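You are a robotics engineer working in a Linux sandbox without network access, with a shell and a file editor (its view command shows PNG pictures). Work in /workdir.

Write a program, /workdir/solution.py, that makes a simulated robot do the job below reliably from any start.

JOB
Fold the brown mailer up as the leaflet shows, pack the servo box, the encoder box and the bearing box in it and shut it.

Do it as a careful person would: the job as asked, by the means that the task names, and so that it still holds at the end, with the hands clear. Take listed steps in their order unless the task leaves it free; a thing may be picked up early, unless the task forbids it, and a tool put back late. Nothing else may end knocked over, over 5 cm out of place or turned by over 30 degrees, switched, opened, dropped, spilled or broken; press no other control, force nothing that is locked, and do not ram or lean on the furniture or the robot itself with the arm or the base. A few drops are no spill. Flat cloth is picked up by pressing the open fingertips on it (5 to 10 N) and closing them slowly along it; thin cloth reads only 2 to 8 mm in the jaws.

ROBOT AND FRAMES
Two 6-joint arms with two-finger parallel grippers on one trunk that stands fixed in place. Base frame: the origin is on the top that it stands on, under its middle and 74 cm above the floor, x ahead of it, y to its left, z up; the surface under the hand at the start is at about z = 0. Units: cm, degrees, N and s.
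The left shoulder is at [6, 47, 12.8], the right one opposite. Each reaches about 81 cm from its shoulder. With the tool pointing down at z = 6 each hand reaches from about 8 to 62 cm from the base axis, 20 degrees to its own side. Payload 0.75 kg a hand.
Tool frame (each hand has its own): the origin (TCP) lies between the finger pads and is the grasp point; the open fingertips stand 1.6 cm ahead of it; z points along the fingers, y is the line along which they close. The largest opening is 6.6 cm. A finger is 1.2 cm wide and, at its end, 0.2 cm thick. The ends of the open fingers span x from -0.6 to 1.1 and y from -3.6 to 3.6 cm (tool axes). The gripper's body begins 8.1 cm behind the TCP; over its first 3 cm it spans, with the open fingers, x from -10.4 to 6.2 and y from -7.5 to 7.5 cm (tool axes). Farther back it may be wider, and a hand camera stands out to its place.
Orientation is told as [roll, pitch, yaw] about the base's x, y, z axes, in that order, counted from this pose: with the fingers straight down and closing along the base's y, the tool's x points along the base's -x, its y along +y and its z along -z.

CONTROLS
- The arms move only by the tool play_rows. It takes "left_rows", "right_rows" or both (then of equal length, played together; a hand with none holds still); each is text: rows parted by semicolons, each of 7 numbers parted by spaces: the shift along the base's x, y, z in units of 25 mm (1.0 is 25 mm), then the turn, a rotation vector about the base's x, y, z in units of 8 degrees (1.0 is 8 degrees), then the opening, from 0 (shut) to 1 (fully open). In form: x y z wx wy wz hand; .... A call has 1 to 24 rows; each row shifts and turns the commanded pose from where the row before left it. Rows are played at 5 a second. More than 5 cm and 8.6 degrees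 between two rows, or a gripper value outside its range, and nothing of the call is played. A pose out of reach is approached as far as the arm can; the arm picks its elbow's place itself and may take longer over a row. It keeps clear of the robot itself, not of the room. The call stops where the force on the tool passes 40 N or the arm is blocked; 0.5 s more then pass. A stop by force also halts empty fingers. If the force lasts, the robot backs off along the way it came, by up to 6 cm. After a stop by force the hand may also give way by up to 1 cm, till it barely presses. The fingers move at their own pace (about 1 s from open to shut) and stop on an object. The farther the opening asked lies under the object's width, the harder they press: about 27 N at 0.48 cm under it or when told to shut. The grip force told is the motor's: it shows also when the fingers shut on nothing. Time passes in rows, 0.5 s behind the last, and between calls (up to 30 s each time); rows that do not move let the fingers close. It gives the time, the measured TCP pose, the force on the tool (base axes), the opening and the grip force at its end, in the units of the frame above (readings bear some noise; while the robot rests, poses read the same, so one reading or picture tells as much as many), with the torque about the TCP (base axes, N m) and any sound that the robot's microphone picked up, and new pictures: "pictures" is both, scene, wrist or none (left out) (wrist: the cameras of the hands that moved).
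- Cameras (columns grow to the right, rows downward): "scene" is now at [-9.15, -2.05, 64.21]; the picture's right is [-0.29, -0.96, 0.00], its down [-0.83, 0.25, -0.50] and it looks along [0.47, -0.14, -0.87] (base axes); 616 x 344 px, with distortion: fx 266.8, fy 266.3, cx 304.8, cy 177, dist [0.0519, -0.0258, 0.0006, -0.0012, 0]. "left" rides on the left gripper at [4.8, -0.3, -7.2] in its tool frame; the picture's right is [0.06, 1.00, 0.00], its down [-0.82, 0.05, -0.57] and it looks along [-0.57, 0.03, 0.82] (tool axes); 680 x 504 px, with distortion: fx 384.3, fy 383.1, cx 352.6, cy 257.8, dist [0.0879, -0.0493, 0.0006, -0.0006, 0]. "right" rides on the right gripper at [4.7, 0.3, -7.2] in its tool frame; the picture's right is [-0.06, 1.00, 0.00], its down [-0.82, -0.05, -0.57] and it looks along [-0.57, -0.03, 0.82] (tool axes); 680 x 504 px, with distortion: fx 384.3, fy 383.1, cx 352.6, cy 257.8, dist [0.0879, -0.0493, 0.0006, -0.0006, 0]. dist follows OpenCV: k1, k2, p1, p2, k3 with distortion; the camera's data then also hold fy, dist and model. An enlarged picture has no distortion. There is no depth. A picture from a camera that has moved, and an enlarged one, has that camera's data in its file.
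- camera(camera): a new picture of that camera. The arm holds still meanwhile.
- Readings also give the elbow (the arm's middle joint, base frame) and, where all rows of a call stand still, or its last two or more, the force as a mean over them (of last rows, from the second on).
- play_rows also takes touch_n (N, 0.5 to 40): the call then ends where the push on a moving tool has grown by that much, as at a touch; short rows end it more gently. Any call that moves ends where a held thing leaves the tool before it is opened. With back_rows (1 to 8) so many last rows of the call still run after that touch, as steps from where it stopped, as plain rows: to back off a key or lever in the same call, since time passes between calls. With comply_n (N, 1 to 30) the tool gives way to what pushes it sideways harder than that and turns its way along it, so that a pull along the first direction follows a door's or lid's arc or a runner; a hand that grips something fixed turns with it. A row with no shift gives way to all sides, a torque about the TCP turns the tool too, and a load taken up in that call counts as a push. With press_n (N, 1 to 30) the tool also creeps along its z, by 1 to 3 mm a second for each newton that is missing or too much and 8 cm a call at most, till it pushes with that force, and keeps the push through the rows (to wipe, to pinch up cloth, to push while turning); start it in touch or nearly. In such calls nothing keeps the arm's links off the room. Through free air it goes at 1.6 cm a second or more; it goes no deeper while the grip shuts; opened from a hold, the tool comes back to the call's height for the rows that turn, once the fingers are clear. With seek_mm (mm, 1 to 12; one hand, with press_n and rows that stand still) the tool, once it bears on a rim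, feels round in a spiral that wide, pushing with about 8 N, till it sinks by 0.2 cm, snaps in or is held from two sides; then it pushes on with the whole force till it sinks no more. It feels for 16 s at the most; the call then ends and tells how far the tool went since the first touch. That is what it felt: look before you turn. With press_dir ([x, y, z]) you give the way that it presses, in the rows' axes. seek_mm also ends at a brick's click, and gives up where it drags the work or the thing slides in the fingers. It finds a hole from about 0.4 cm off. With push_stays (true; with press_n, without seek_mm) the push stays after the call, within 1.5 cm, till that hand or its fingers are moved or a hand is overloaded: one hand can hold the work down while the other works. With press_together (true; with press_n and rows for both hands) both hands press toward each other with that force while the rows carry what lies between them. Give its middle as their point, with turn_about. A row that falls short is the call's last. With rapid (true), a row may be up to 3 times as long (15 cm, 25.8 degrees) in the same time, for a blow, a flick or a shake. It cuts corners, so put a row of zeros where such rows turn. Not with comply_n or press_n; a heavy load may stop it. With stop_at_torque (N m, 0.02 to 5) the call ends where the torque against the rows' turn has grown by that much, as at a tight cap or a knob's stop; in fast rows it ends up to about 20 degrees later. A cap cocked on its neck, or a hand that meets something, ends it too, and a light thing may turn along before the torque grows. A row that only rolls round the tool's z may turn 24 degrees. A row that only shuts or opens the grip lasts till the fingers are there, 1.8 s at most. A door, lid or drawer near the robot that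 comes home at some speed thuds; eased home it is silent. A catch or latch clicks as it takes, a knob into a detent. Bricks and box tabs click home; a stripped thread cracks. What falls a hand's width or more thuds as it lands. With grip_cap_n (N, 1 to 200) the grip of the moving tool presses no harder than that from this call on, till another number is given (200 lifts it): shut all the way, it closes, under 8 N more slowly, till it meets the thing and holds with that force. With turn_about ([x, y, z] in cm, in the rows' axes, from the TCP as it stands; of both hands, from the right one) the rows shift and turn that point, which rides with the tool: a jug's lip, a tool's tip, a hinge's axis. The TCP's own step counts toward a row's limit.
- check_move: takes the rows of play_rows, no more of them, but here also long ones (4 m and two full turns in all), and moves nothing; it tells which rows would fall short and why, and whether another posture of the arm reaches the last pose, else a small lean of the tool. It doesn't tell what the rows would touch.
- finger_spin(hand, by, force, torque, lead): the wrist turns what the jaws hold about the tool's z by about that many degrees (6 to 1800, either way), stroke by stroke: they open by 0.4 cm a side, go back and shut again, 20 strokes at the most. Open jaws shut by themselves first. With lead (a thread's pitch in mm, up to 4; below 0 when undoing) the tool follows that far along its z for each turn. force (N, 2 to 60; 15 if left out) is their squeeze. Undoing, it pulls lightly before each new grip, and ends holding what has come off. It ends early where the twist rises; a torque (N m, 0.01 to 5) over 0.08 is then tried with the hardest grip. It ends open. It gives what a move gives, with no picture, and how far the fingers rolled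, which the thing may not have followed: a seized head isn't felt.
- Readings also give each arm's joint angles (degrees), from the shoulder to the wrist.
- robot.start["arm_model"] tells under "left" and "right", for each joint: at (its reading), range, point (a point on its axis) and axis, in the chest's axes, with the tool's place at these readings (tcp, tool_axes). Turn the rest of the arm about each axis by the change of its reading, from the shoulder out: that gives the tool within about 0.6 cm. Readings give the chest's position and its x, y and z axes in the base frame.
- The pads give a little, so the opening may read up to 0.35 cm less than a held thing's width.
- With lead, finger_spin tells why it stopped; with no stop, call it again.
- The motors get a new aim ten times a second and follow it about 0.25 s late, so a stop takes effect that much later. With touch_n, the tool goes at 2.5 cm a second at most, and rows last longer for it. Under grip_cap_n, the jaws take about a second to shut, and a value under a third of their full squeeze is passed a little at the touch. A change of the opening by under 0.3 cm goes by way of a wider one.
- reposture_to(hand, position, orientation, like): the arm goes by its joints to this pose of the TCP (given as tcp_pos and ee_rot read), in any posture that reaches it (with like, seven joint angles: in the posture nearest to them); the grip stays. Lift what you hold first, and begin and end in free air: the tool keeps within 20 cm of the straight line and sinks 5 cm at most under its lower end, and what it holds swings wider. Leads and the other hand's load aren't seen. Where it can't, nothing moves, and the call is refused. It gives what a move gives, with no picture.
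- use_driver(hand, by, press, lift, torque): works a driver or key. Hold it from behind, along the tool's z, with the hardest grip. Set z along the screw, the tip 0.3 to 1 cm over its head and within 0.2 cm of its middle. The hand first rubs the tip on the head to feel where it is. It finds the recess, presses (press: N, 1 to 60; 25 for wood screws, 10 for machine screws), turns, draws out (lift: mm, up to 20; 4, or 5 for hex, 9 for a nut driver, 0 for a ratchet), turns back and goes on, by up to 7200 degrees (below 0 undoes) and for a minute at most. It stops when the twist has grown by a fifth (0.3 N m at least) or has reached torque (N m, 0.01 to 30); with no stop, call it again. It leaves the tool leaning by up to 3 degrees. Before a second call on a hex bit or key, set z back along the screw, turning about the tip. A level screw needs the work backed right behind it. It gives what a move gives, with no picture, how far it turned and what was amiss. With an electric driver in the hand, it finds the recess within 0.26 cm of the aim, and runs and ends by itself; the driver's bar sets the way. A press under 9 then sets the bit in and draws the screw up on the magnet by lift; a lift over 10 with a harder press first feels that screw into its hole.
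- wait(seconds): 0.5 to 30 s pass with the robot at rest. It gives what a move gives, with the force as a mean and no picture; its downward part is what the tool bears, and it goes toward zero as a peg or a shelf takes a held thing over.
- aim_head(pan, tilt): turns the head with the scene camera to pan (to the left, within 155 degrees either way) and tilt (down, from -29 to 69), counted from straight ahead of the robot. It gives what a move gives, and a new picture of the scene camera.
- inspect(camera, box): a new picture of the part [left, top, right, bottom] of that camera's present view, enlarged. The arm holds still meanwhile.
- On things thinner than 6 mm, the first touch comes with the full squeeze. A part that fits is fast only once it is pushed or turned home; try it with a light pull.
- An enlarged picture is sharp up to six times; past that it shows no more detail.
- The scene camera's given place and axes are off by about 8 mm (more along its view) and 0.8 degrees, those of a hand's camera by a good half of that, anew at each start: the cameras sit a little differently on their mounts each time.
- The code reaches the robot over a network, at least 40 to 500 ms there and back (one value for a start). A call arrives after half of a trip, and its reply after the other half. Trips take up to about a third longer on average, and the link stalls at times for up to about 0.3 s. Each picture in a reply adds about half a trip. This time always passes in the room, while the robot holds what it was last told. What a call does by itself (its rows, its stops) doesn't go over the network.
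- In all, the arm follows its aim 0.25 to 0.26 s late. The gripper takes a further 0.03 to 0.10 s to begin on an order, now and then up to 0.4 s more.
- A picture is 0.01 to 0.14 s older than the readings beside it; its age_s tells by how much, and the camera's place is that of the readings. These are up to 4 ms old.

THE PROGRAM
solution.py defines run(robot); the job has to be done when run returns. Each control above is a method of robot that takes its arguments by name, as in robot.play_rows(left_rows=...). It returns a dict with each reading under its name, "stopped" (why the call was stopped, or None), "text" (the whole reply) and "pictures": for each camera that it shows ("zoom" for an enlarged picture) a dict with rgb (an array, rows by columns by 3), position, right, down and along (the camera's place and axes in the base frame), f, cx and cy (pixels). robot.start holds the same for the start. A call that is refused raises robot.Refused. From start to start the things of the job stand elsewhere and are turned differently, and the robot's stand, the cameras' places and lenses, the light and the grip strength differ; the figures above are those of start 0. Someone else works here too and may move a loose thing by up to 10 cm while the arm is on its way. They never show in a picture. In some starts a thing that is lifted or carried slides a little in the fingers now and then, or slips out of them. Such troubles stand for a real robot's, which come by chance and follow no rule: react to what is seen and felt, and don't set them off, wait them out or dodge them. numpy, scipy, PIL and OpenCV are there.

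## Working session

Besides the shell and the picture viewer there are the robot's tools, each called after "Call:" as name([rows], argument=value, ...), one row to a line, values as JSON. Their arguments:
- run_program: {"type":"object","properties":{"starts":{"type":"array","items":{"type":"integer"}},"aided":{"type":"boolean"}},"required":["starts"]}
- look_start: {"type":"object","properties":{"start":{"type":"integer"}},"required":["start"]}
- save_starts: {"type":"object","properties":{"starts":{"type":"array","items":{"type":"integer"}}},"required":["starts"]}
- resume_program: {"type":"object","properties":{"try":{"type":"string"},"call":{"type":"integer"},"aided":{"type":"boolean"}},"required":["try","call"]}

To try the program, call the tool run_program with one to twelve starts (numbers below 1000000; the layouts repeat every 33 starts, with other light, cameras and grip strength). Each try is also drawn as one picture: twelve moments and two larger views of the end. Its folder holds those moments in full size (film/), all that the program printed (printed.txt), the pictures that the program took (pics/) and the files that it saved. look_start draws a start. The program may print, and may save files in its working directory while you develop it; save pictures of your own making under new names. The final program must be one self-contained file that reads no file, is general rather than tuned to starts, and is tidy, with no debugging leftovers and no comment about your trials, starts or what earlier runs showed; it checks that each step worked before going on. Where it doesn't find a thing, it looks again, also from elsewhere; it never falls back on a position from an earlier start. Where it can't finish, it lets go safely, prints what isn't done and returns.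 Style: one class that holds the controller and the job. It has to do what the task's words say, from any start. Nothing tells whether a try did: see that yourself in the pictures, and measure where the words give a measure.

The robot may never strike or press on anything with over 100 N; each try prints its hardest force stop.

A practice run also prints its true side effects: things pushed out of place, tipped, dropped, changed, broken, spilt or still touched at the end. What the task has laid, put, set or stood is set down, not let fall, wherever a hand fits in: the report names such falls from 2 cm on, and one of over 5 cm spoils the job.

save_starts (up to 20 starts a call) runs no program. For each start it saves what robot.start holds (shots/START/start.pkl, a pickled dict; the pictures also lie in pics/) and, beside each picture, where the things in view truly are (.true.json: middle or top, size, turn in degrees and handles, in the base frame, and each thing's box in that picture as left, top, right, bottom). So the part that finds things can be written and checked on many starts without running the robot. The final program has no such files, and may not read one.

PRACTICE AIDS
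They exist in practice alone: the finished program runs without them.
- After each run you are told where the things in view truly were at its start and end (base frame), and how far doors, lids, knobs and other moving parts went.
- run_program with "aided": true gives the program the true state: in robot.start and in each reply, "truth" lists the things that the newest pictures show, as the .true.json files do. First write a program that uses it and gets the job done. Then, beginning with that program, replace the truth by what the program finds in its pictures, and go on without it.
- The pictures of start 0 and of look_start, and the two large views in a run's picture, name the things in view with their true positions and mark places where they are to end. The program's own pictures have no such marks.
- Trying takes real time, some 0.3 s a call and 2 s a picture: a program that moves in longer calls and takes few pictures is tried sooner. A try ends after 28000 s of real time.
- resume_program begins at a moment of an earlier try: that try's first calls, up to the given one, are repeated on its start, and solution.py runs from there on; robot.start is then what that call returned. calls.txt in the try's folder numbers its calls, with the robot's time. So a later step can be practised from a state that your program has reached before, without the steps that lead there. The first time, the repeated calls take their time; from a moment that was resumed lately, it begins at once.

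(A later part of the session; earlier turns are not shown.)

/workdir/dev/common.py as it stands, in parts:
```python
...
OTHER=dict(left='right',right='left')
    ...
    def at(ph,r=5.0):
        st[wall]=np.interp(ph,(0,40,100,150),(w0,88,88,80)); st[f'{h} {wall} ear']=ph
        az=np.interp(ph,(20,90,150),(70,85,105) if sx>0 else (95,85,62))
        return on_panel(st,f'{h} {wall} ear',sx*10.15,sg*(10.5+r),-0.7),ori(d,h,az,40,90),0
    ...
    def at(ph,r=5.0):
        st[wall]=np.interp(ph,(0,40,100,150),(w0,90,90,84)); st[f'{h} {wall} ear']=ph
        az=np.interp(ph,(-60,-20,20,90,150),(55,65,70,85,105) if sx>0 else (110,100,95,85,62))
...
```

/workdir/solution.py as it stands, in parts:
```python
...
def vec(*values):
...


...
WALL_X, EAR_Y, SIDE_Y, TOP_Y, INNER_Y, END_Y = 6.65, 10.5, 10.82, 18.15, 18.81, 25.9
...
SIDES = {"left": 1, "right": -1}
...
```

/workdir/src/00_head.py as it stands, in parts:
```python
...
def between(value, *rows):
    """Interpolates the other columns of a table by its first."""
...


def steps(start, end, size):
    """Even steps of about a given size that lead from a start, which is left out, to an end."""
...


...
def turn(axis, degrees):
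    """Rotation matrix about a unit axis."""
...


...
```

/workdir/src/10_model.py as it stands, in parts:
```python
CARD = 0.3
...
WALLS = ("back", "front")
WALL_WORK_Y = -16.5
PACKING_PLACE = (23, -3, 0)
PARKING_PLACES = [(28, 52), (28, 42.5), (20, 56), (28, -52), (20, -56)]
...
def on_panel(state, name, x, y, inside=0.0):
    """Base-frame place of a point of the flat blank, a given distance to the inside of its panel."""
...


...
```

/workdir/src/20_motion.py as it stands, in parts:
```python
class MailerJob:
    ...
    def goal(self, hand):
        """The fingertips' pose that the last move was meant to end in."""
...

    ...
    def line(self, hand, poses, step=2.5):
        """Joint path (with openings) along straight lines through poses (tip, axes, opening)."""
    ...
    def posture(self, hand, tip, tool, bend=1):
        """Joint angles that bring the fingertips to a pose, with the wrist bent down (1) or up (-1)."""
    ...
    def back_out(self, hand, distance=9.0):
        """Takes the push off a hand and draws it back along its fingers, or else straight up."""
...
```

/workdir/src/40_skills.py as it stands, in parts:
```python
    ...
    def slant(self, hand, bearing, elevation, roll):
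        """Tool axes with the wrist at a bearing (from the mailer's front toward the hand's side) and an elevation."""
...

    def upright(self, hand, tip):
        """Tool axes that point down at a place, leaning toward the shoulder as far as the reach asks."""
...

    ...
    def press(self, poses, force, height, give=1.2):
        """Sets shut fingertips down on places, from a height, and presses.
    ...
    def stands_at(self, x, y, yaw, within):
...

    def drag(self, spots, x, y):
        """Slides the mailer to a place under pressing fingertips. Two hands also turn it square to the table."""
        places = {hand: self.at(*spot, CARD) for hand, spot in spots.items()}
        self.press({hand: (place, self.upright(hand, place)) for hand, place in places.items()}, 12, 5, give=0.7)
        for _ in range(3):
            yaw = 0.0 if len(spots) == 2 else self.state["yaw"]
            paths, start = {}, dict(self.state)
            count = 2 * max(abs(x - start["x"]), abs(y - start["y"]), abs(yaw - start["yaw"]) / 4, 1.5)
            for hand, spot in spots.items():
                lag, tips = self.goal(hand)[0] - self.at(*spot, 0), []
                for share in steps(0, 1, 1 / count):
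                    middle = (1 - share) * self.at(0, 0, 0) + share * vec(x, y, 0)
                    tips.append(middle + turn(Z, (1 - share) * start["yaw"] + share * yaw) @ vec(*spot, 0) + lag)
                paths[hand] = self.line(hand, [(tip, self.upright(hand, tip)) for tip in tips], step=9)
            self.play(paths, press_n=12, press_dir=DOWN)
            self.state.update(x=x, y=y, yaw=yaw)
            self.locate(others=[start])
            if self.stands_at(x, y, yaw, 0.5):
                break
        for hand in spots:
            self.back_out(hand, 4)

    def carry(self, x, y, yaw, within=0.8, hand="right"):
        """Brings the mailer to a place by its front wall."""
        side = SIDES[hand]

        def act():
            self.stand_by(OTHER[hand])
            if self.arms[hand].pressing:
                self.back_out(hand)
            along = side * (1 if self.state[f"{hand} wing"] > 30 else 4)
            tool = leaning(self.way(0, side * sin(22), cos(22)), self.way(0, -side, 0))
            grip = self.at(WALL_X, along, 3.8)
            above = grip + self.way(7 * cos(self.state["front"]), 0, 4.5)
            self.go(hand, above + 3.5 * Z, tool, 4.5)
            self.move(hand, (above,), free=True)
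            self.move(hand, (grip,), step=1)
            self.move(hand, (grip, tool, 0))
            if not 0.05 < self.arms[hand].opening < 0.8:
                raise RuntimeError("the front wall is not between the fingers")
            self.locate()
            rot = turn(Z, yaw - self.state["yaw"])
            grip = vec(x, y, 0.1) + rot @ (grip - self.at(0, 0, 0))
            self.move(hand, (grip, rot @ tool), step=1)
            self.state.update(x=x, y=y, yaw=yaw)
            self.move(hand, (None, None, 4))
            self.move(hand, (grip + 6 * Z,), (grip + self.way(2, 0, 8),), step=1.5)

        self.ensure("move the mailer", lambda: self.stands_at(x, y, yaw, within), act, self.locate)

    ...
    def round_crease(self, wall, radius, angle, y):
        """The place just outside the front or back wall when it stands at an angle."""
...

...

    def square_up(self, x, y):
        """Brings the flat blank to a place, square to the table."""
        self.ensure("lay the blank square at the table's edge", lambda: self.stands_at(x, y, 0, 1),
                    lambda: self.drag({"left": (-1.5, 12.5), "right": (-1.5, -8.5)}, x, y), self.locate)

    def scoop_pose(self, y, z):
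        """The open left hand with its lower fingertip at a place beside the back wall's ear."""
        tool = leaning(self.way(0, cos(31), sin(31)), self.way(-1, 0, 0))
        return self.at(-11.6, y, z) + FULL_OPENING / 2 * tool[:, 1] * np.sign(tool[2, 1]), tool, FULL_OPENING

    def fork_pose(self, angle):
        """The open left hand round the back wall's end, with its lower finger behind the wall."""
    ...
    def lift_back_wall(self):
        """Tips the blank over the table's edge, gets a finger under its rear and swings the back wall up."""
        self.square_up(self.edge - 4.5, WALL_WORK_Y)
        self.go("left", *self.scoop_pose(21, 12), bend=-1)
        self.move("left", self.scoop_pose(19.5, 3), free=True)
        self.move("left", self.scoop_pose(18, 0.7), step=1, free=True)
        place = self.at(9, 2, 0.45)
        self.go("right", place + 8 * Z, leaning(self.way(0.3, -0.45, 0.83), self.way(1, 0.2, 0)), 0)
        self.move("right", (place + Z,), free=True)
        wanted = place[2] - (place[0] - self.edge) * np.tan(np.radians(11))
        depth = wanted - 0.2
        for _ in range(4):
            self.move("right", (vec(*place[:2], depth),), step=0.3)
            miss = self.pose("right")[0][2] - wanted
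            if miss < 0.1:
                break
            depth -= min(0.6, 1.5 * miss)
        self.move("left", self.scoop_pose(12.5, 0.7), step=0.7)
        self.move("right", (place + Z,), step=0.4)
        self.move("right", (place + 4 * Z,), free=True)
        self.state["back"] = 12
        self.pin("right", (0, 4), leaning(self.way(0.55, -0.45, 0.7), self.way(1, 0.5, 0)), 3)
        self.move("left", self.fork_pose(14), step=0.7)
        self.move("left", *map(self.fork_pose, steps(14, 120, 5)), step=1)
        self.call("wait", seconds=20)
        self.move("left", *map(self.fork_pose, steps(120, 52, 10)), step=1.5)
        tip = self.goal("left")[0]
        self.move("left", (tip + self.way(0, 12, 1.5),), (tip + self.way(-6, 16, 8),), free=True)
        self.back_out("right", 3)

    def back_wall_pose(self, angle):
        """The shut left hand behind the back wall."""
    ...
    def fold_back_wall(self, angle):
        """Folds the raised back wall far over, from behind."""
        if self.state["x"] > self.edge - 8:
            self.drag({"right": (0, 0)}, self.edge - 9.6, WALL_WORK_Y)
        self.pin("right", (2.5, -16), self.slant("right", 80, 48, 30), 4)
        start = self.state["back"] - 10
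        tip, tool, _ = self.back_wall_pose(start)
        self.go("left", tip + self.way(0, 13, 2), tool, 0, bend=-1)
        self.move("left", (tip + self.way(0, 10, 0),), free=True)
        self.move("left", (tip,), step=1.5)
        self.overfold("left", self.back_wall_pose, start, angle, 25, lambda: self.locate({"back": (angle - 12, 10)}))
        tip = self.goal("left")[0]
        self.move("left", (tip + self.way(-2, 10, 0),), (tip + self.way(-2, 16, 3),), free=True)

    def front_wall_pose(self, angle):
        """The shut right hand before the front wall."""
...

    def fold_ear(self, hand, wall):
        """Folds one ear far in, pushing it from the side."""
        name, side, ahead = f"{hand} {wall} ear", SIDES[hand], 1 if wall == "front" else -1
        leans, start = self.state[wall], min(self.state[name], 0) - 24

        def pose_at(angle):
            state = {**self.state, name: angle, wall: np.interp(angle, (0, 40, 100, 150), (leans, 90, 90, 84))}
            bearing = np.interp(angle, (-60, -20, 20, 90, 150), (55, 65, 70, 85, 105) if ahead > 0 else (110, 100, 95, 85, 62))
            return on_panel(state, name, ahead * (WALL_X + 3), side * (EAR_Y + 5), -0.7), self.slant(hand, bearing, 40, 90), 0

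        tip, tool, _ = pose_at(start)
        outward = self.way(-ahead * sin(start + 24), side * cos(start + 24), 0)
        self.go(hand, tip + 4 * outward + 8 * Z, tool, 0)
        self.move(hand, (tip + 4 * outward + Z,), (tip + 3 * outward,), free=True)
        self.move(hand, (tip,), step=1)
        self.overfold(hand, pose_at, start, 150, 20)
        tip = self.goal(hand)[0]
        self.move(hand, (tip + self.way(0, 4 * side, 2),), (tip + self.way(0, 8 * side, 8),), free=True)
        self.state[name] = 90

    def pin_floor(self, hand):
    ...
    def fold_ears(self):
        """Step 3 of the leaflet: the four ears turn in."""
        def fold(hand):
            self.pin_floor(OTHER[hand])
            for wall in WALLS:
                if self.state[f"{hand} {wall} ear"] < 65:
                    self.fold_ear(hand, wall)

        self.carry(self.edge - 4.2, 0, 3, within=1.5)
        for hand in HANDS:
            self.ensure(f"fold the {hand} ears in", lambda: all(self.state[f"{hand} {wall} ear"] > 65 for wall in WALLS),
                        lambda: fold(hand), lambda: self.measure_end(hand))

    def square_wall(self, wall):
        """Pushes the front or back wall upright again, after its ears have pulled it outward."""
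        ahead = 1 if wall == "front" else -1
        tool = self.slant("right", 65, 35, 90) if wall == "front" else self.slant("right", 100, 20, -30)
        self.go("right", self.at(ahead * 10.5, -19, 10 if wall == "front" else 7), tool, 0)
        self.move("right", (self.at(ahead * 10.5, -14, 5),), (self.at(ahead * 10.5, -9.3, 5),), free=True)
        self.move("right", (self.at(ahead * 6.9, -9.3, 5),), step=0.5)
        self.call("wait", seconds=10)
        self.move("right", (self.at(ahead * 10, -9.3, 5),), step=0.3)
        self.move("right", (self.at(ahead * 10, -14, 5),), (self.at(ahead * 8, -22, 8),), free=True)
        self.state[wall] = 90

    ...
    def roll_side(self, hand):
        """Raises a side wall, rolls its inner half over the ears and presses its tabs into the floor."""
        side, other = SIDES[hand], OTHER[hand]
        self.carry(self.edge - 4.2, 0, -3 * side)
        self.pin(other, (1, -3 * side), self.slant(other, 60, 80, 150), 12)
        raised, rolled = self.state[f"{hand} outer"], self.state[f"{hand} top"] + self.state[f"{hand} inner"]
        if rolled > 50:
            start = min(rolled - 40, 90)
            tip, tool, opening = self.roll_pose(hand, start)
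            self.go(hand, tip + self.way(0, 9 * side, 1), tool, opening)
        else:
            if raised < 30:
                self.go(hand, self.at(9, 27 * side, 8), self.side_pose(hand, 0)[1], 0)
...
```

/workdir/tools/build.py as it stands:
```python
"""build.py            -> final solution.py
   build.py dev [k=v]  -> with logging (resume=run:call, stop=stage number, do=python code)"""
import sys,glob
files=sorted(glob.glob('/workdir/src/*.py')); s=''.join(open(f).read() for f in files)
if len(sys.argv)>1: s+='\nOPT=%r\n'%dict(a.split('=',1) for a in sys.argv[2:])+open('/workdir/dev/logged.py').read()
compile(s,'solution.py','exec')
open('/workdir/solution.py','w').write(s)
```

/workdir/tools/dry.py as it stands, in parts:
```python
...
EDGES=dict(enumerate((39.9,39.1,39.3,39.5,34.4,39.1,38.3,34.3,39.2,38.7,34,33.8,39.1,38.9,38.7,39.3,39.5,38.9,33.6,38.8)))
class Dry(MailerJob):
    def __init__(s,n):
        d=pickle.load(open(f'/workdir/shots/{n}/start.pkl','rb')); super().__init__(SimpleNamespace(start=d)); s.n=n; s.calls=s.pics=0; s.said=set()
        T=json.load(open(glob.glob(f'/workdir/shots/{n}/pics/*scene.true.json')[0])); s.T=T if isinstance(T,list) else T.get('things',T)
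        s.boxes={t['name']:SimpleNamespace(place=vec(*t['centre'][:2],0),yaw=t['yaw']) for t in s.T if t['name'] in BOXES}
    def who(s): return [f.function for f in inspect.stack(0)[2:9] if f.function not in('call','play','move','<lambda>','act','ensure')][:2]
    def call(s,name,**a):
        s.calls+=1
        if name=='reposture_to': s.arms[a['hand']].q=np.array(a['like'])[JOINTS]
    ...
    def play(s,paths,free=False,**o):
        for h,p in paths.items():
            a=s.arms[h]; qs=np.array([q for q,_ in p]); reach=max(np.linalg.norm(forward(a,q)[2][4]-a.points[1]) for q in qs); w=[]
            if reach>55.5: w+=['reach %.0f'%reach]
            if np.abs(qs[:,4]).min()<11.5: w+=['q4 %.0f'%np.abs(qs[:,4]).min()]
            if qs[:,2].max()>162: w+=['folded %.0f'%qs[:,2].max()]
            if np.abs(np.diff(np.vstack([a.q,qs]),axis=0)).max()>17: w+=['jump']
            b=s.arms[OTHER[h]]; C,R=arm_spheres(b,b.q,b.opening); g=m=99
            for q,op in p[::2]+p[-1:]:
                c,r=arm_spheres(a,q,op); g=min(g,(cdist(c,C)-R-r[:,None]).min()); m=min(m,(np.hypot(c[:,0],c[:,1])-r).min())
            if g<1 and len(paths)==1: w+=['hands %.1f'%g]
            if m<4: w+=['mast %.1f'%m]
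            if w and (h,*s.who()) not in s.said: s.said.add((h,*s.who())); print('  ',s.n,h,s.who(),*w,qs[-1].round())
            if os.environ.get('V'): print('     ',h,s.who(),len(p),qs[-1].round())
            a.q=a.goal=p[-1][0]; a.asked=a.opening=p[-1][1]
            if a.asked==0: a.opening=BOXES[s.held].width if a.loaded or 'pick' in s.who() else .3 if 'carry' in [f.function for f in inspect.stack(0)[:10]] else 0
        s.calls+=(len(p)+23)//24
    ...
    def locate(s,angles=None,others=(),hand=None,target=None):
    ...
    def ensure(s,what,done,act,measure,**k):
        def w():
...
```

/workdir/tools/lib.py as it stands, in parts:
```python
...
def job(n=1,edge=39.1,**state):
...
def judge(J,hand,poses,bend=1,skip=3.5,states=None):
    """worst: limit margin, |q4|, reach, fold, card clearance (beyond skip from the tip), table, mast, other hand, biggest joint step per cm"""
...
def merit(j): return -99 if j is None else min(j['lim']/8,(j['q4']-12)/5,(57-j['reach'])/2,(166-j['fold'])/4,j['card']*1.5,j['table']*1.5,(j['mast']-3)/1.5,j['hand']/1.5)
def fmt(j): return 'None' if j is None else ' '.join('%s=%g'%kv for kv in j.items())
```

```bash
cd /workdir && python3 - <<'E'
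exec(open('/workdir/tools/lib.py').read())
def run(J,hand,wall,el,roll=90):
    name, side, ahead = f"{hand} {wall} ear", SIDES[hand], 1 if wall == "front" else -1
    P=[];S=[]
    for angle in range(-50,171,10):
        st={name: angle+8, wall: np.interp(angle, (0, 40, 100, 150), (88, 90, 90, 84))}
        bearing = np.interp(angle, (-60, -20, 20, 90, 150), (55, 65, 70, 85, 105) if ahead > 0 else (110, 100, 95, 85, 62))
        P.append((on_panel({**J.state,**st,name:angle}, name, ahead * (WALL_X + 3), side * (EAR_Y + 5), -0.7), J.slant(hand, bearing, el, roll), 0)); S.append(st)
    return judge(J,hand,P,states=S)
for e in (33.5,40):
  for y in (0,4,8,12):
    J=job(1,e,x=e-4.2,y=y,yaw=0,back=88,front=88)
    a=J.arms['left']; a.q=J.posture('left',J.at(.5,4,.3),J.slant('left',60,72,135)); a.opening=0
    print(e,y,'holder',fmt(judge(J,'left',[(J.at(.5,4,.5),J.slant('left',60,72,135),0)])))
    for wall in WALLS: print('   ',wall,fmt(run(J,'right',wall,40)))
    J.state.update(back=80)
    print('    square',fmt(judge(J,'right',[(J.at(*p),J.slant('right',100,20,60),0) for p in ((-10.5,-19,7),(-10.5,-14,5),(-10.5,-9.3,5),(-7.1,-9.3,5),(-10,-14,5),(-10,-19,7))],states=[{},{},{},dict(back=91),dict(back=91),dict(back=91)])))
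E
```

```text
33.5 0 holder lim=40.3 q4=54.5 reach=46.8 fold=90.1 card=2.1 table=3.1 mast=26 hand=38.2 step=0
    back lim=4.9 q4=20.9 reach=37.8 fold=153.6 card=-0.3 table=3.6 mast=20.9 hand=7.5 step=14.2
    front lim=33.7 q4=21.9 reach=47.7 fold=126 card=-0.1 table=3.8 mast=28.1 hand=7.5 step=4.4
    square lim=10.3 q4=53.6 reach=21.8 fold=167.7 card=-1.2 table=1.4 mast=19.9 hand=13.8 step=16.6
33.5 4 holder lim=45.4 q4=51.9 reach=43.7 fold=99 card=2.1 table=3.1 mast=27.1 hand=41.7 step=0
    back None
    front lim=30.7 q4=18.4 reach=49.5 fold=120 card=-0.1 table=3.8 mast=26.5 hand=7.5 step=4.8
    square lim=11.2 q4=49.4 reach=25.2 fold=162.1 card=-1.2 table=1.4 mast=16.9 hand=13.8 step=11.4
33.5 8 holder lim=50 q4=50.1 reach=40.7 fold=106.8 card=2.1 table=3.1 mast=28.7 hand=45.4 step=0
    back None
    front lim=27 q4=15.4 reach=51.6 fold=113.2 card=-0.1 table=3.8 mast=25.4 hand=7.5 step=5.4
    square lim=8 q4=45 reach=28.7 fold=155.5 card=-1.2 table=1.4 mast=14.3 hand=13.8 step=11.5
33.5 12 holder lim=54.2 q4=48.9 reach=38 fold=113.7 card=2.1 table=3.1 mast=30.7 hand=49.1 step=0
    back lim=-121.3 q4=12.8 reach=46.8 fold=131.3 card=-0.3 table=3.6 mast=12 hand=7.5 step=17.9
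    front lim=22.5 q4=13.3 reach=53.9 fold=105.8 card=-0.1 table=3.8 mast=24.7 hand=7.5 step=6.1
    square lim=5.6 q4=40.5 reach=32.3 fold=148.4 card=-1.2 table=1.4 mast=12.4 hand=13.8 step=11.8
40 0 holder lim=33.1 q4=61.7 reach=50.8 fold=77.1 card=2.1 table=3.1 mast=32.4 hand=39.1 step=0
    back lim=31.5 q4=22.7 reach=42.7 fold=146.5 card=-0.3 table=3.6 mast=24.8 hand=7.5 step=10.5
    front lim=22.9 q4=26.3 reach=53.7 fold=114.1 card=-0.1 table=3.8 mast=34 hand=7.5 step=5.7
    square lim=20.9 q4=52.3 reach=26.1 fold=157.1 card=-1.2 table=1.4 mast=24.4 hand=13.8 step=15
40 4 holder lim=38.3 q4=58.8 reach=48 fold=86.5 card=2.1 table=3.1 mast=33.3 hand=42.6 step=0
    back lim=31.2 q4=19.1 reach=45.3 fold=139.9 card=-0.3 table=3.6 mast=22 hand=7.5 step=11.4
    front lim=19.3 q4=23.4 reach=55.3 fold=108.2 card=-0.1 table=3.8 mast=32.7 hand=7.5 step=6.5
    square lim=25.1 q4=48.3 reach=29 fold=152.9 card=-1.2 table=1.4 mast=22 hand=13.8 step=12
40 8 holder lim=42.8 q4=56.7 reach=45.3 fold=94.4 card=2.1 table=3.1 mast=34.6 hand=46.2 step=0
    back lim=26.5 q4=15.5 reach=48 fold=132.8 card=-0.3 table=3.6 mast=19.7 hand=7.5 step=12.7
    front lim=14.5 q4=21.2 reach=57.1 fold=101.5 card=-0.1 table=3.8 mast=31.8 hand=7.5 step=7.9
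    square lim=24.5 q4=44 reach=32.1 fold=147.5 card=-1.2 table=1.4 mast=20 hand=13.8 step=11.9
40 12 holder lim=46.7 q4=55.3 reach=42.8 fold=101.2 card=2.1 table=3.1 mast=36.3 hand=49.8 step=0
    back lim=23.5 q4=11.7 reach=50.9 fold=125.2 card=-0.3 table=3.6 mast=17.8 hand=7.5 step=15
    front lim=7.3 q4=20 reach=59.2 fold=93.9 card=-0.1 table=3.8 mast=30.7 hand=7.5 step=11.2
    square lim=21.8 q4=39.6 reach=35.4 fold=141.4 card=-1.2 table=1.4 mast=18.6 hand=13.8 step=12.4
```

```bash
cd /workdir && python3 - <<'E'
exec(open('/workdir/tools/lib.py').read())
def run(J,hand,wall,el,B,roll=90,e0=-50):
    name, side, ahead = f"{hand} {wall} ear", SIDES[hand], 1 if wall == "front" else -1
    P=[];S=[]
    for angle in range(e0,171,10):
        st={name: max(angle+8,e0+24), wall: np.interp(angle, (0, 40, 100, 150), (88, 90, 90, 84))}
        bearing = np.interp(angle, (-60, -20, 20, 90, 150), B)
        P.append((on_panel({**J.state,**st,name:angle}, name, ahead * (WALL_X + 3), side * (EAR_Y + 5), -0.7), J.slant(hand, bearing, el, roll), 0)); S.append(st)
    return judge(J,hand,P,states=S)
for e in (33.5,40):
  for yaw in (-6,6):
    J=job(1,e,x=e-4.2,y=0,yaw=yaw,back=88,front=88)
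    a=J.arms['left']; a.q=J.posture('left',J.at(.5,4,.3),J.slant('left',60,72,135)); a.opening=0
    for el,B in ((40,(92,92,90,82,62)),(46,(92,92,90,82,62)),(40,(85,85,85,80,62))): print(e,yaw,el,B,fmt(run(J,'right','back',el,B)))
    print('  front',fmt(run(J,'right','front',40,(55, 65, 70, 85, 105))))
    print('  front',fmt(run(J,'right','front',44,(55, 65, 70, 85, 100))))
E
```

```text
33.5 -6 40 (92, 92, 90, 82, 62) lim=25.5 q4=22.7 reach=36 fold=152.5 card=-0.6 table=3.6 mast=20.2 hand=7.5 step=5.5
33.5 -6 46 (92, 92, 90, 82, 62) lim=29 q4=13.3 reach=36.9 fold=149 card=-0.6 table=4.5 mast=19.7 hand=6.6 step=5.1
33.5 -6 40 (85, 85, 85, 80, 62) lim=27.5 q4=26.8 reach=36 fold=150.5 card=-0.6 table=3.6 mast=20.2 hand=7.5 step=3.8
  front lim=39 q4=16.9 reach=44.3 fold=130.8 card=0.4 table=3.8 mast=26.7 hand=7.5 step=6.2
  front lim=40.3 q4=18 reach=44.4 fold=128.8 card=0.2 table=4.5 mast=27.3 hand=7 step=4
33.5 6 40 (92, 92, 90, 82, 62) lim=30 q4=34.7 reach=39.8 fold=148 card=-0.6 table=3.6 mast=23.8 hand=7.5 step=3.1
33.5 6 46 (92, 92, 90, 82, 62) lim=32.8 q4=28.7 reach=40.2 fold=145.2 card=-0.6 table=4.5 mast=23.8 hand=6.6 step=3
33.5 6 40 (85, 85, 85, 80, 62) lim=33.3 q4=39.8 reach=39.8 fold=144.7 card=-0.6 table=3.6 mast=23.9 hand=7.5 step=3
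  front lim=27.8 q4=27.4 reach=51.1 fold=121 card=0.4 table=3.8 mast=29.4 hand=7.5 step=4.9
  front lim=29.3 q4=30.2 reach=51 fold=118.5 card=0.2 table=4.5 mast=30 hand=7 step=4.8
40 -6 40 (92, 92, 90, 82, 62) lim=33.4 q4=26.8 reach=40.8 fold=144.6 card=-0.6 table=3.6 mast=24.5 hand=7.5 step=3.7
40 -6 46 (92, 92, 90, 82, 62) lim=36.7 q4=20.2 reach=41.5 fold=141.3 card=-0.6 table=4.5 mast=24 hand=6.6 step=3.2
40 -6 40 (85, 85, 85, 80, 62) lim=36.1 q4=31.9 reach=40.8 fold=141.9 card=-0.6 table=3.6 mast=25.6 hand=7.5 step=3.1
  front lim=29.4 q4=20.4 reach=50.3 fold=119.3 card=0.4 table=3.8 mast=32.6 hand=7.5 step=4.9
  front lim=30.7 q4=23.7 reach=50.3 fold=117.1 card=0.2 table=4.5 mast=33.1 hand=7 step=4.8
40 6 40 (92, 92, 90, 82, 62) lim=38.9 q4=39.9 reach=44.8 fold=138 card=-0.6 table=3.6 mast=29.3 hand=7.5 step=3.3
40 6 46 (92, 92, 90, 82, 62) lim=40.5 q4=35.3 reach=45.1 fold=135.6 card=-0.6 table=4.5 mast=29 hand=6.6 step=3.2
40 6 40 (85, 85, 85, 80, 62) lim=38.9 q4=45.1 reach=44.8 fold=134.3 card=-0.6 table=3.6 mast=29.3 hand=7.5 step=3.1
  front lim=14.8 q4=32.3 reach=57.1 fold=108.5 card=0.4 table=3.8 mast=35.4 hand=7.5 step=7.2
  front lim=16.4 q4=36.4 reach=56.9 fold=105.6 card=0.2 table=4.5 mast=36 hand=7 step=6.9
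```

```bash
cd /workdir && python3 - <<'E'
exec(open('/workdir/tools/lib.py').read())
for e,x,y in ((39.1,29.5,-16.5),(33.5,25.5,-20),(33.5,25.5,-16.5),(33.5,25.5,-12),(33.5,24,-12)):
    J=job(1,e,x=x,y=y,yaw=0,back=55)
    a=J.arms['right']; a.q=J.posture('right',J.at(2.5,-16,.5),J.slant('right',80,48,30)); a.opening=0
    A=np.arange(45,175,8)
    print(e,x,y,fmt(judge(J,'left',[J.back_wall_pose(a) for a in A],-1,states=[{'back':max(a+2,55),'left back ear':min(0,(135-a)*1.5),'right back ear':min(0,(135-a)*1.5)} for a in A])))
J=job(1,33.5,x=25.5,y=-20,yaw=0,back=55)
a=J.arms['right']; a.q=J.posture('right',J.at(2.5,-16,.5),J.slant('right',80,48,30)); a.opening=0
for ang in (60,80,95,110,130,155):
    res=[]
    for y in (2,5,9):
      for b in range(70,141,10):
        for el in (10,20,30,40,50):
          for r in (-60,-30,0,30,60):
            j=judge(J,'left',[(J.round_crease('back',6.5,ang,y),J.slant('left',b,el,r),0)],-1,states=[{'back':ang+2,'left back ear':min(0,(135-ang)*1.5)}])
            if j: res.append((min(merit(j),(j['mast']-6)/2),y,b,el,r,j))
    for t in sorted(res,key=lambda t:-t[0])[:3]: print(ang,round(t[0],1),t[1:5],fmt(t[5]))
E
```

```text
39.1 29.5 -16.5 lim=27 q4=23.4 reach=49.4 fold=121.5 card=-1 table=0.4 mast=6.8 hand=17.5 step=18.5
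33.5 25.5 -20 lim=22.3 q4=28.5 reach=52.1 fold=114.6 card=-1 table=0.4 mast=2 hand=17.5 step=18.4
33.5 25.5 -16.5 lim=28.2 q4=27 reach=48.6 fold=122.8 card=-1 table=0.4 mast=3 hand=17.5 step=17.1
33.5 25.5 -12 lim=34.7 q4=26.6 reach=44.2 fold=132.7 card=-1 table=0.4 mast=4.7 hand=17.5 step=15.6
33.5 24 -12 lim=35 q4=28.1 reach=43.9 fold=132.9 card=-1 table=0.4 mast=3.6 hand=17.5 step=15.1
60 -0.3 (5, 110, 10, 60) lim=31.6 q4=43.6 reach=42.2 fold=102.9 card=-0.2 table=-0.2 mast=6.1 hand=24.6 step=0
60 -0.3 (9, 110, 10, 60) lim=36.1 q4=48.7 reach=38.2 fold=113 card=-0.2 table=-0.2 mast=6.6 hand=28 step=0
60 -0.6 (2, 70, 50, 60) lim=2.5 q4=43.9 reach=54.6 fold=62.7 card=-0.4 table=7 mast=14.4 hand=18.2 step=0
80 0.2 (9, 120, 20, 60) lim=40.1 q4=35.7 reach=40.5 fold=107.4 card=0.6 table=2.9 mast=6.4 hand=27.4 step=0
80 0.2 (9, 120, 40, 60) lim=43.3 q4=21.8 reach=44.4 fold=96.9 card=0.2 table=7.2 mast=6.4 hand=27.2 step=0
80 0.2 (9, 110, 10, 0) lim=37.4 q4=46.7 reach=38.3 fold=112.8 card=0.1 table=2.1 mast=6.4 hand=27.4 step=0
95 1.0 (9, 120, 40, 60) lim=43.3 q4=20.3 reach=44.6 fold=96.4 card=0.7 table=7.5 mast=8 hand=26.7 step=0
95 0.9 (9, 120, 10, 60) lim=36.2 q4=48.2 reach=39.7 fold=109.3 card=0.9 table=1 mast=7.8 hand=26.7 step=0
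95 0.8 (9, 120, 20, 60) lim=40.3 q4=34.2 reach=40.6 fold=107.2 card=0.9 table=3.1 mast=7.7 hand=26.7 step=0
110 1.8 (9, 120, 50, 30) lim=23.1 q4=28.6 reach=47.7 fold=87.3 card=1.2 table=7.9 mast=10.5 hand=26 step=0
110 1.8 (5, 120, 50, -60) lim=17.4 q4=33.9 reach=51.6 fold=74.5 card=1.2 table=7.9 mast=9.5 hand=22.3 step=0
110 1.7 (9, 120, 50, -60) lim=13.8 q4=28.6 reach=47.7 fold=87.3 card=1.2 table=7.9 mast=9.8 hand=25.9 step=0
130 2.7 (9, 120, 50, 0) lim=21.3 q4=26.8 reach=47.9 fold=86.8 card=2.1 table=7.2 mast=12.2 hand=25.2 step=0
130 2.7 (9, 120, 50, 30) lim=21.3 q4=26.8 reach=47.9 fold=86.8 card=2.1 table=7 mast=12.2 hand=25.3 step=0
130 2.7 (9, 120, 50, 60) lim=21.3 q4=26.7 reach=47.9 fold=86.8 card=2 table=7 mast=12.2 hand=25.4 step=0
155 2.6 (9, 130, 50, -30) lim=20.5 q4=30.7 reach=48.9 fold=83.7 card=1.7 table=4.9 mast=11.7 hand=23.7 step=0
155 2.6 (9, 130, 50, 60) lim=32 q4=30.6 reach=48.9 fold=83.7 card=1.7 table=4.9 mast=11.7 hand=24.7 step=0
155 2.4 (5, 90, 50, -30) lim=21.2 q4=31.4 reach=52.1 fold=72.8 card=2 table=4.9 mast=17.9 hand=20.7 step=0
```

```bash
cd /workdir && python3 - <<'E'
exec(open('/workdir/tools/lib.py').read())
for e,x,y,yaw in ((39.1,29.5,-16.5,-12),(40,30.4,-15,-12),(33.5,24,-12,-12),(33.5,24,-15,-15),(33.5,24,-8,-12),(33.5,24,-10,-15)):
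    J=job(1,e,x=x,y=y,yaw=yaw,back=55)
    a=J.arms['right']; a.q=J.posture('right',J.at(2.5,-16,.5),J.slant('right',80,48,30)); a.opening=0
    A=np.arange(45,175,8)
    print(e,x,y,yaw,fmt(judge(J,'left',[J.back_wall_pose(a) for a in A],-1,states=[{'back':max(a+2,55),'left back ear':min(0,(135-a)*1.5),'right back ear':min(0,(135-a)*1.5)} for a in A])))
    print('   holder R',fmt(judge(J,'right',[(J.at(2.5,-16,.5),J.slant('right',80,48,30),0)],states=[dict(back=153)])))
    J.state['back']=88
    print('   holder L',fmt(judge(J,'left',[(J.at(-1.5,16.3,.5),J.slant('left',85,58,90),0)],states=[dict(front=153)])))
    a=J.arms['left']; a.q=J.posture('left',J.at(-1.5,16.3,.5),J.slant('left',85,58,90)); a.opening=0
    A=np.arange(0,175,8); t=J.front_wall_pose(0)[1]
    print('   front',fmt(judge(J,'right',[(J.at(15.3,8.5,-2.8),t,0),(J.at(12.6,8.5,-2.5),t,0)]+[J.front_wall_pose(a) for a in A],states=[{},{}]+[{'front':a+2} for a in A])))
for e in (33.5,40):
    J=job(1,e,x=e-4.5,y=-19.5,yaw=0)
    A=np.arange(14,121,8)
    print(e,'fork',fmt(judge(J,'left',[J.scoop_pose(18,.7),J.scoop_pose(12.5,.7)]+[J.fork_pose(a) for a in A],-1,states=[{},{'back':14}]+[dict(back=a) for a in A])))
E
```

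```text
39.1 29.5 -16.5 -12 lim=28.8 q4=10.1 reach=48.2 fold=123.5 card=-1 table=0.4 mast=11.5 hand=17.5 step=19.5
   holder R lim=30.2 q4=49.1 reach=22.4 fold=147.8 card=0.9 table=1.9 mast=42.1 hand=69 step=0
   holder L lim=37.7 q4=44.7 reach=46.7 fold=90.3 card=0.6 table=2.6 mast=27.7 hand=31.2 step=0
   front lim=18 q4=56.3 reach=51.3 fold=105.8 card=-0.7 table=2.9 mast=32.5 hand=7.6 step=7.6
40 30.4 -15 -12 lim=30.6 q4=9.4 reach=47.1 fold=125.7 card=-1 table=0.4 mast=12.9 hand=17.5 step=18.8
   holder R lim=32.1 q4=47.7 reach=23.4 fold=145.9 card=0.9 table=1.9 mast=41.3 hand=67.6 step=0
   holder L lim=38.6 q4=45.2 reach=46.1 fold=92 card=0.6 table=2.6 mast=28.9 hand=31.2 step=0
   front lim=15.6 q4=56.6 reach=52.7 fold=101.6 card=-0.7 table=2.9 mast=32.7 hand=7.6 step=8
33.5 24 -12 -12 lim=37.1 q4=16.8 reach=42.4 fold=136.8 card=-1 table=0.4 mast=6.8 hand=17.5 step=17.1
   holder R lim=20.5 q4=41.5 reach=17.6 fold=157.5 card=0.9 table=1.9 mast=35.4 hand=64.5 step=0
   holder L lim=48.1 q4=37.4 reach=39.9 fold=108.9 card=0.6 table=2.6 mast=23.7 hand=31.2 step=0
   front lim=22.7 q4=49.2 reach=48.3 fold=108.9 card=-0.7 table=2.9 mast=25.6 hand=7.6 step=6.1
33.5 24 -15 -15 lim=33.4 q4=12.9 reach=45.1 fold=130.6 card=-1 table=0.4 mast=7.7 hand=17.5 step=18.1
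   holder R lim=16.5 q4=43.9 reach=15.5 fold=161.5 card=0.9 table=1.9 mast=37.2 hand=67.6 step=0
   holder L lim=42.9 q4=41.3 reach=43.4 fold=99.9 card=0.6 table=2.6 mast=23.9 hand=31.2 step=0
   front lim=26.1 q4=48.4 reach=45.8 fold=115.5 card=-0.7 table=2.9 mast=27 hand=7.6 step=5.8
33.5 24 -8 -12 lim=33.4 q4=18.5 reach=38.5 fold=144.6 card=-1 table=0.4 mast=7.2 hand=17.5 step=16.1
   holder R lim=23.3 q4=36.1 reach=19 fold=154.7 card=0.9 table=1.9 mast=31.9 hand=60.6 step=0
   holder L lim=52.5 q4=37.2 reach=36.8 fold=116.5 card=0.6 table=2.6 mast=24.8 hand=31.2 step=0
   front lim=19.6 q4=48 reach=50.3 fold=101.3 card=-0.7 table=2.9 mast=24.2 hand=7.6 step=6.2
33.5 24 -10 -15 lim=37.4 q4=15.2 reach=40.3 fold=140.6 card=-1 table=0.4 mast=7.6 hand=17.5 step=16.6
   holder R lim=18.9 q4=36.2 reach=16.8 fold=159.1 card=0.9 table=1.9 mast=32.8 hand=62.7 step=0
   holder L lim=48.7 q4=40.3 reach=39.4 fold=110.1 card=0.6 table=2.6 mast=25.1 hand=31.2 step=0
   front lim=23 q4=46.3 reach=48.1 fold=106.8 card=-0.7 table=2.9 mast=24.9 hand=7.6 step=5.7
33.5 fork lim=34.9 q4=21.3 reach=43.5 fold=123.6 card=-1.1 table=0.8 mast=5.9 hand=28.9 step=34.6
40 fork lim=31.1 q4=24.4 reach=45.9 fold=117.3 card=-1.1 table=0.8 mast=12.3 hand=27.9 step=30.1
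```

```bash
cd /workdir && python3 - <<'E'
import re
p='src/40_skills.py'; s=open(p).read()
a=s.index('    def drag(self, spots, x, y):'); b=s.index('    def carry(')
s=s[:a]+'''    def drag(self, x, y, yaw):
        """Slides the blank to a place under the pressing fingertips of both hands."""
        spots = {"left": (-1.5, 12.5), "right": (-1.5, -8.5)}

        def act():
            places = {hand: self.at(*spot, CARD) for hand, spot in spots.items()}
            self.press({hand: (place, self.upright(hand, place)) for hand, place in places.items()}, 12, 5, give=0.7)
            for _ in range(3):
                paths, start = {}, dict(self.state)
                count = 2 * max(abs(x - start["x"]), abs(y - start["y"]), abs(yaw - start["yaw"]) / 4, 1.5)
                for hand, spot in spots.items():
                    lag, tips = self.goal(hand)[0] - self.at(*spot, 0), []
                    for share in steps(0, 1, 1 / count):
                        middle = (1 - share) * self.at(0, 0, 0) + share * vec(x, y, 0)
                        tips.append(middle + turn(Z, (1 - share) * start["yaw"] + share * yaw) @ vec(*spot, 0) + lag)
                    paths[hand] = self.line(hand, [(tip, self.upright(hand, tip)) for tip in tips], step=9)
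                self.play(paths, press_n=12, press_dir=DOWN)
                self.state.update(x=x, y=y, yaw=yaw)
                self.locate(others=[start])
                if self.stands_at(x, y, yaw, 0.5):
                    break
            for hand in spots:
                self.back_out(hand, 4)

        self.ensure("slide the blank", lambda: self.stands_at(x, y, yaw, 1), act, self.locate)

'''+s[b:]
a=s.index('    def square_up('); b=s.index('    def scoop_pose')
s=s[:a]+s[b:]
s=s.replace('self.square_up(self.edge - 4.5, WALL_WORK_Y)','self.drag(self.edge - 4.5, np.interp(self.edge, (34, 39), (-19.5, -17)), 0)')
s=s.replace('''        if self.state["x"] > self.edge - 8:
            self.drag({"right": (0, 0)}, self.edge - 9.6, WALL_WORK_Y)
''','''        if self.state["x"] > self.edge - 7.5:
            self.drag(*between(self.edge, (33, 24.3, -11, -12), (41, 31.3, -17, -2)))
''')
s=s.replace('(55, 65, 70, 85, 105) if ahead > 0 else (110, 100, 95, 85, 62))','(55, 65, 70, 85, 100) if ahead > 0 else (92, 92, 90, 82, 62))')
s=s.replace('self.slant("right", 100, 20, -30)','self.slant("right", 98, 22, 60)').replace('(self.at(ahead * 8, -22, 8),), free=True)','(self.at(ahead * 10, -19, 7),), free=True)')
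s=s.replace('self.carry(self.edge - 4.2, 0, 3, within=1.5)','self.carry(self.edge - 4.2, 2, 3, within=1.5)').replace('self.carry(self.edge - 4.2, 0, -3 * side)','self.carry(self.edge - 4.2, -2 * side, -3 * side)')
open(p,'w').write(s)
p='src/10_model.py'; s=open(p).read(); s=s.replace('WALL_WORK_Y = -16.5\n',''); open(p,'w').write(s)
p='tools/dry.py'; s=open(p).read(); s=s.replace("if m<4:","if m<6:").replace("if reach>55.5","if reach>56.5 and 'stand_by' not in s.who()").replace("if g<1 and","if g<.5 and"); open(p,'w').write(s)
E
(timeout 280 python3 tools/dry.py 0 1 2 3 4 5 6 7 8 9 > /tmp/d1.txt 2>&1 & timeout 280 python3 tools/dry.py 10 11 12 13 14 15 16 17 18 19 > /tmp/d2.txt 2>&1; wait); cat /tmp/d1.txt /tmp/d2.txt | grep -v "^The mailer is" | cut -c1-170
```

```text
   0 right ['w', 'carry'] reach 57 [ 44.  40.  49.  17.  76. -51.]
   0 right ['go', 'press'] reach 57 [49. 35. 58. 17. 82. 59.]
   0 right ['roll_side', 'w'] hands -0.4 [52. 36. 75.  0. 69. 49.]
   0 left ['roll_side', 'w'] hands -0.4 [52. 36. 75.  0. 69. 49.]
   0 left ['stow', 'w'] reach 57 [64. 39. 58. 17. 86. 61.]
   0 left ['lower_lid', 'w'] mast 4.8 [  93.   21.  124. -125.   39. -116.]
0 calls 431 pics 77 14s
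   1 right ['w', 'carry'] reach 57 [ 44.  39.  52.  17.  75. -51.]
   1 right ['go', 'press'] reach 57 [50. 34. 61. 17. 80. 60.]
   1 right ['roll_side', 'w'] hands -0.4 [53. 35. 76.  0. 69. 50.]
   1 left ['roll_side', 'w'] hands -0.4 [53. 35. 76.  0. 69. 50.]
   1 left ['stow', 'w'] reach 57 [64. 39. 58. 17. 86. 61.]
   1 left ['lower_lid', 'w'] mast 4.8 [  93.   21.  124. -125.   39. -116.]
1 calls 418 pics 73 15s
   2 right ['w', 'carry'] reach 57 [ 44.  39.  51.  17.  75. -51.]
   2 right ['go', 'press'] reach 57 [50. 34. 60. 17. 81. 60.]
   2 right ['roll_side', 'w'] hands -0.4 [52. 35. 76.  0. 69. 49.]
   2 left ['roll_side', 'w'] hands -0.4 [52. 35. 76.  0. 69. 49.]
   2 left ['stow', 'w'] reach 57 [64. 39. 58. 17. 86. 61.]
   2 left ['lower_lid', 'w'] mast 4.8 [  93.   21.  124. -125.   39. -116.]
2 calls 418 pics 73 15s
   3 right ['w', 'carry'] reach 57 [ 44.  40.  51.  17.  75. -51.]
   3 right ['go', 'press'] reach 57 [50. 35. 60. 17. 81. 59.]
   3 right ['roll_side', 'w'] hands -0.4 [52. 35. 75.  0. 69. 49.]
   3 left ['roll_side', 'w'] hands -0.4 [52. 35. 75.  0. 69. 49.]
   3 left ['stow', 'w'] reach 57 [64. 39. 58. 17. 86. 61.]
   3 left ['lower_lid', 'w'] mast 4.8 [  93.   21.  124. -125.   39. -116.]
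3 calls 432 pics 77 19s
   4 left ['fold_back_wall', 'w'] folded 164 [ 50.   7. 164. -32. -73. -14.]
   4 right ['roll_side', 'w'] hands -0.3 [57. 30. 85.  0. 65. 54.]
   4 left ['roll_side', 'w'] hands -0.3 [57. 30. 85.  0. 65. 54.]
   4 left ['stow', 'w'] reach 57 [64. 39. 58. 17. 86. 61.]
   4 left ['lower_lid', 'w'] mast 4.8 [  93.   21.  124. -125.   39. -116.]
4 calls 431 pics 77 19s
   5 right ['w', 'carry'] reach 57 [ 44.  39.  52.  17.  75. -51.]
   5 right ['go', 'press'] reach 57 [50. 34. 61. 17. 81. 60.]
   5 right ['roll_side', 'w'] hands -0.4 [53. 35. 76.  0. 69. 50.]
   5 left ['roll_side', 'w'] hands -0.4 [53. 35. 76.  0. 69. 50.]
   5 left ['stow', 'w'] reach 57 [64. 39. 58. 17. 86. 61.]
   5 left ['lower_lid', 'w'] mast 4.8 [  93.   21.  124. -125.   39. -116.]
5 calls 432 pics 77 25s
   6 right ['roll_side', 'w'] hands -0.4 [53. 34. 78.  0. 68. 50.]
   6 left ['roll_side', 'w'] hands -0.4 [53. 34. 78.  0. 68. 50.]
   6 left ['stow', 'w'] reach 57 [64. 39. 58. 17. 86. 61.]
   6 left ['lower_lid', 'w'] mast 4.8 [  93.   21.  124. -125.   39. -116.]
6 calls 419 pics 73 18s
   7 left ['fold_back_wall', 'w'] folded 164 [ 49.   7. 164. -33. -74. -14.]
   7 left ['fold_ear', 'fold'] jump [ 49.  -7. 159. 118.  31. -57.]
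   7 right ['roll_side', 'w'] hands -0.3 [57. 30. 85.  0. 65. 54.]
   7 left ['roll_side', 'w'] hands -0.3 [57. 30. 85.  0. 65. 54.]
   7 left ['stow', 'w'] reach 57 [64. 39. 58. 17. 86. 61.]
   7 left ['lower_lid', 'w'] mast 4.8 [  93.   21.  124. -125.   39. -116.]
7 calls 418 pics 73 17s
   8 right ['w', 'carry'] reach 57 [ 44.  39.  52.  17.  75. -51.]
   8 right ['go', 'press'] reach 57 [50. 34. 60. 17. 81. 60.]
   8 right ['roll_side', 'w'] hands -0.4 [53. 35. 76.  0. 69. 49.]
   8 left ['roll_side', 'w'] hands -0.4 [53. 35. 76.  0. 69. 49.]
   8 left ['stow', 'w'] reach 57 [64. 39. 58. 17. 86. 61.]
   8 left ['lower_lid', 'w'] mast 4.8 [  93.   21.  124. -125.   39. -116.]
8 calls 431 pics 77 17s
   9 right ['roll_side', 'w'] hands -0.4 [53. 35. 77.  0. 68. 50.]
   9 left ['roll_side', 'w'] hands -0.4 [53. 35. 77.  0. 68. 50.]
   9 left ['stow', 'w'] reach 57 [64. 39. 58. 17. 86. 61.]
   9 left ['lower_lid', 'w'] mast 4.8 [  93.   21.  124. -125.   38. -116.]
9 calls 418 pics 73 14s
   10 left ['fold_back_wall', 'w'] folded 164 [ 49.   7. 164. -34. -74. -14.]
   10 left ['fold_ear', 'fold'] jump [ 50.  -8. 160. 120.  30. -58.]
   10 right ['roll_side', 'w'] hands -0.3 [58. 30. 86.  0. 65. 54.]
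   10 left ['roll_side', 'w'] hands -0.3 [58. 30. 86.  0. 65. 54.]
   10 left ['stow', 'w'] reach 57 [64. 39. 58. 17. 86. 61.]
   10 left ['lower_lid', 'w'] mast 4.8 [  93.   21.  124. -125.   39. -116.]
10 calls 431 pics 77 12s
   11 left ['fold_back_wall', 'w'] folded 164 [ 48.   7. 164. -35. -74. -14.]
   11 left ['fold_ear', 'fold'] jump [ 51.  -8. 160. 120.  30. -58.]
   11 right ['roll_side', 'w'] hands -0.3 [58. 29. 86.  0. 65. 55.]
   11 left ['roll_side', 'w'] hands -0.3 [58. 30. 86.  0. 65. 55.]
   11 left ['stow', 'w'] reach 57 [64. 39. 58. 17. 86. 61.]
   11 left ['lower_lid', 'w'] mast 4.8 [  93.   21.  124. -125.   39. -116.]
11 calls 430 pics 77 14s
   12 right ['w', 'carry'] reach 57 [ 44.  39.  52.  17.  75. -51.]
   12 right ['go', 'press'] reach 57 [50. 34. 61. 17. 81. 60.]
   12 right ['roll_side', 'w'] hands -0.4 [53. 35. 76.  0. 69. 50.]
   12 left ['roll_side', 'w'] hands -0.4 [53. 35. 76.  0. 69. 50.]
   12 left ['stow', 'w'] reach 57 [64. 39. 58. 17. 86. 61.]
   12 left ['lower_lid', 'w'] mast 4.8 [  93.   21.  124. -125.   39. -116.]
12 calls 431 pics 77 17s
   13 right ['w', 'carry'] reach 57 [ 45.  38.  53.  17.  74. -51.]
   13 right ['go', 'press'] reach 57 [50. 34. 61. 17. 80. 60.]
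   13 right ['roll_side', 'w'] hands -0.4 [53. 35. 77.  0. 69. 50.]
   13 left ['roll_side', 'w'] hands -0.4 [53. 35. 77.  0. 69. 50.]
   13 left ['stow', 'w'] reach 57 [64. 39. 58. 17. 86. 61.]
   13 left ['lower_lid', 'w'] mast 4.8 [  93.   21.  124. -125.   39. -116.]
13 calls 418 pics 73 15s
   14 right ['roll_side', 'w'] hands -0.4 [53. 35. 77.  0. 68. 50.]
   14 left ['roll_side', 'w'] hands -0.4 [53. 35. 77.  0. 68. 50.]
   14 left ['stow', 'w'] reach 57 [64. 39. 58. 17. 86. 61.]
   14 left ['lower_lid', 'w'] mast 4.8 [  93.   21.  124. -125.   39. -116.]
14 calls 431 pics 77 19s
   15 right ['w', 'carry'] reach 57 [ 44.  39.  51.  17.  75. -51.]
   15 right ['go', 'press'] reach 57 [50. 34. 60. 17. 81. 60.]
   15 right ['roll_side', 'w'] hands -0.4 [52. 35. 76.  0. 69. 49.]
   15 left ['roll_side', 'w'] hands -0.4 [52. 35. 76.  0. 69. 49.]
   15 left ['stow', 'w'] reach 57 [64. 39. 58. 17. 86. 61.]
   15 left ['lower_lid', 'w'] mast 4.8 [  93.   21.  124. -125.   39. -116.]
15 calls 431 pics 77 23s
   16 right ['w', 'carry'] reach 57 [ 44.  40.  51.  17.  75. -51.]
   16 right ['go', 'press'] reach 57 [50. 35. 60. 17. 81. 59.]
   16 right ['roll_side', 'w'] hands -0.4 [52. 35. 75.  0. 69. 49.]
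   16 left ['roll_side', 'w'] hands -0.4 [52. 35. 75.  0. 69. 49.]
   16 left ['stow', 'w'] reach 57 [64. 39. 58. 17. 86. 61.]
   16 left ['lower_lid', 'w'] mast 4.8 [  93.   21.  124. -125.   39. -116.]
16 calls 419 pics 73 19s
   17 right ['w', 'carry'] reach 57 [ 45.  38.  53.  17.  74. -51.]
   17 right ['go', 'press'] reach 57 [50. 34. 61. 17. 80. 60.]
   17 right ['roll_side', 'w'] hands -0.4 [53. 35. 77.  0. 69. 50.]
   17 left ['roll_side', 'w'] hands -0.4 [53. 35. 77.  0. 69. 50.]
   17 left ['stow', 'w'] reach 57 [64. 39. 58. 17. 86. 61.]
   17 left ['lower_lid', 'w'] mast 4.8 [  93.   21.  124. -125.   39. -116.]
17 calls 431 pics 77 17s
   18 left ['lift_back_wall', 'w'] mast 6.0 [ 73.  27. 111. -44. -21. -57.]
   18 left ['fold_back_wall', 'w'] folded 165 [ 47.   7. 165. -36. -74. -14.]
   18 left ['fold_ear', 'fold'] jump [ 51.  -8. 160. 121.  30. -58.]
   18 right ['roll_side', 'w'] hands -0.3 [58. 29. 86.  0. 64. 55.]
   18 left ['roll_side', 'w'] hands -0.3 [58. 29. 86.  0. 64. 55.]
   18 left ['stow', 'w'] reach 57 [64. 39. 58. 17. 86. 61.]
   18 left ['lower_lid', 'w'] mast 4.8 [  93.   21.  124. -125.   39. -116.]
18 calls 430 pics 77 16s
   19 right ['w', 'carry'] reach 57 [ 45.  38.  53.  17.  74. -51.]
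   19 right ['roll_side', 'w'] hands -0.4 [53. 35. 77.  0. 68. 50.]
   19 left ['roll_side', 'w'] hands -0.4 [53. 35. 77.  0. 68. 50.]
   19 left ['stow', 'w'] reach 57 [64. 39. 58. 17. 86. 61.]
   19 left ['lower_lid', 'w'] mast 4.8 [  93.   21.  124. -125.   39. -116.]
19 calls 430 pics 77 16s
```

```bash
cd /workdir && python3 - <<'E'
p='src/40_skills.py'; s=open(p).read()
s=s.replace('''    def fold_ear(self, hand, wall):''','''    def present_end(self, hand, within):
        """Brings the mailer to the table's edge, where one hand can work on the end on its side."""
        self.carry(self.edge - 4.2, -0.6 * SIDES[hand] * (39.5 - self.edge), -3 * SIDES[hand], within)

    def fold_ear(self, hand, wall):''')
s=s.replace('''        def fold(hand):
            self.pin_floor(OTHER[hand])''','''        def fold(hand):
            self.present_end(hand, 2)
            self.pin_floor(OTHER[hand])''')
s=s.replace('''        self.carry(self.edge - 4.2, 2, 3, within=1.5)
''','')
s=s.replace('self.carry(self.edge - 4.2, -2 * side, -3 * side)','self.present_end(hand, 0.8)').replace('(1, -3 * side), self.slant(other','(1, -4.2 * side), self.slant(other')
open(p,'w').write(s)
p='tools/dry.py'; s=open(p).read()
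s=s.replace("(h,*s.who()) not in s.said: s.said.add((h,*s.who()));","(h,*s.who(),w[0][:4]) not in SAID: SAID.add((h,*s.who(),w[0][:4]));").replace("class Dry","SAID=set()\nclass Dry").replace("if m<6:","if m<4.5:")
open(p,'w').write(s)
E
(CAL=1 timeout 280 python3 tools/dry.py 0 1 > /tmp/d1.txt 2>&1 & CAL=1 timeout 280 python3 tools/dry.py 18 4 > /tmp/d2.txt 2>&1; wait); cat /tmp/d1.txt /tmp/d2.txt | cut -c1-170; python3 tools/build.py dev
```

```text
   0 left ['go', 'press'] hands 0.5 [51. 32. 60.  9. 84. 83.]
   0 left ['stow', 'w'] reach 57 [64. 39. 58. 17. 86. 61.]
The mailer is folded, packed and shut.
0 calls 468 pics 79 25s
The mailer is folded, packed and shut.
1 calls 455 pics 75 22s
   18 left ['fold_back_wall', 'w'] folded 165 [ 47.   7. 165. -36. -74. -14.]
   18 left ['stow', 'w'] reach 57 [64. 39. 58. 17. 86. 61.]
The mailer is folded, packed and shut.
18 calls 466 pics 79 19s
The mailer is folded, packed and shut.
4 calls 467 pics 79 22s
```

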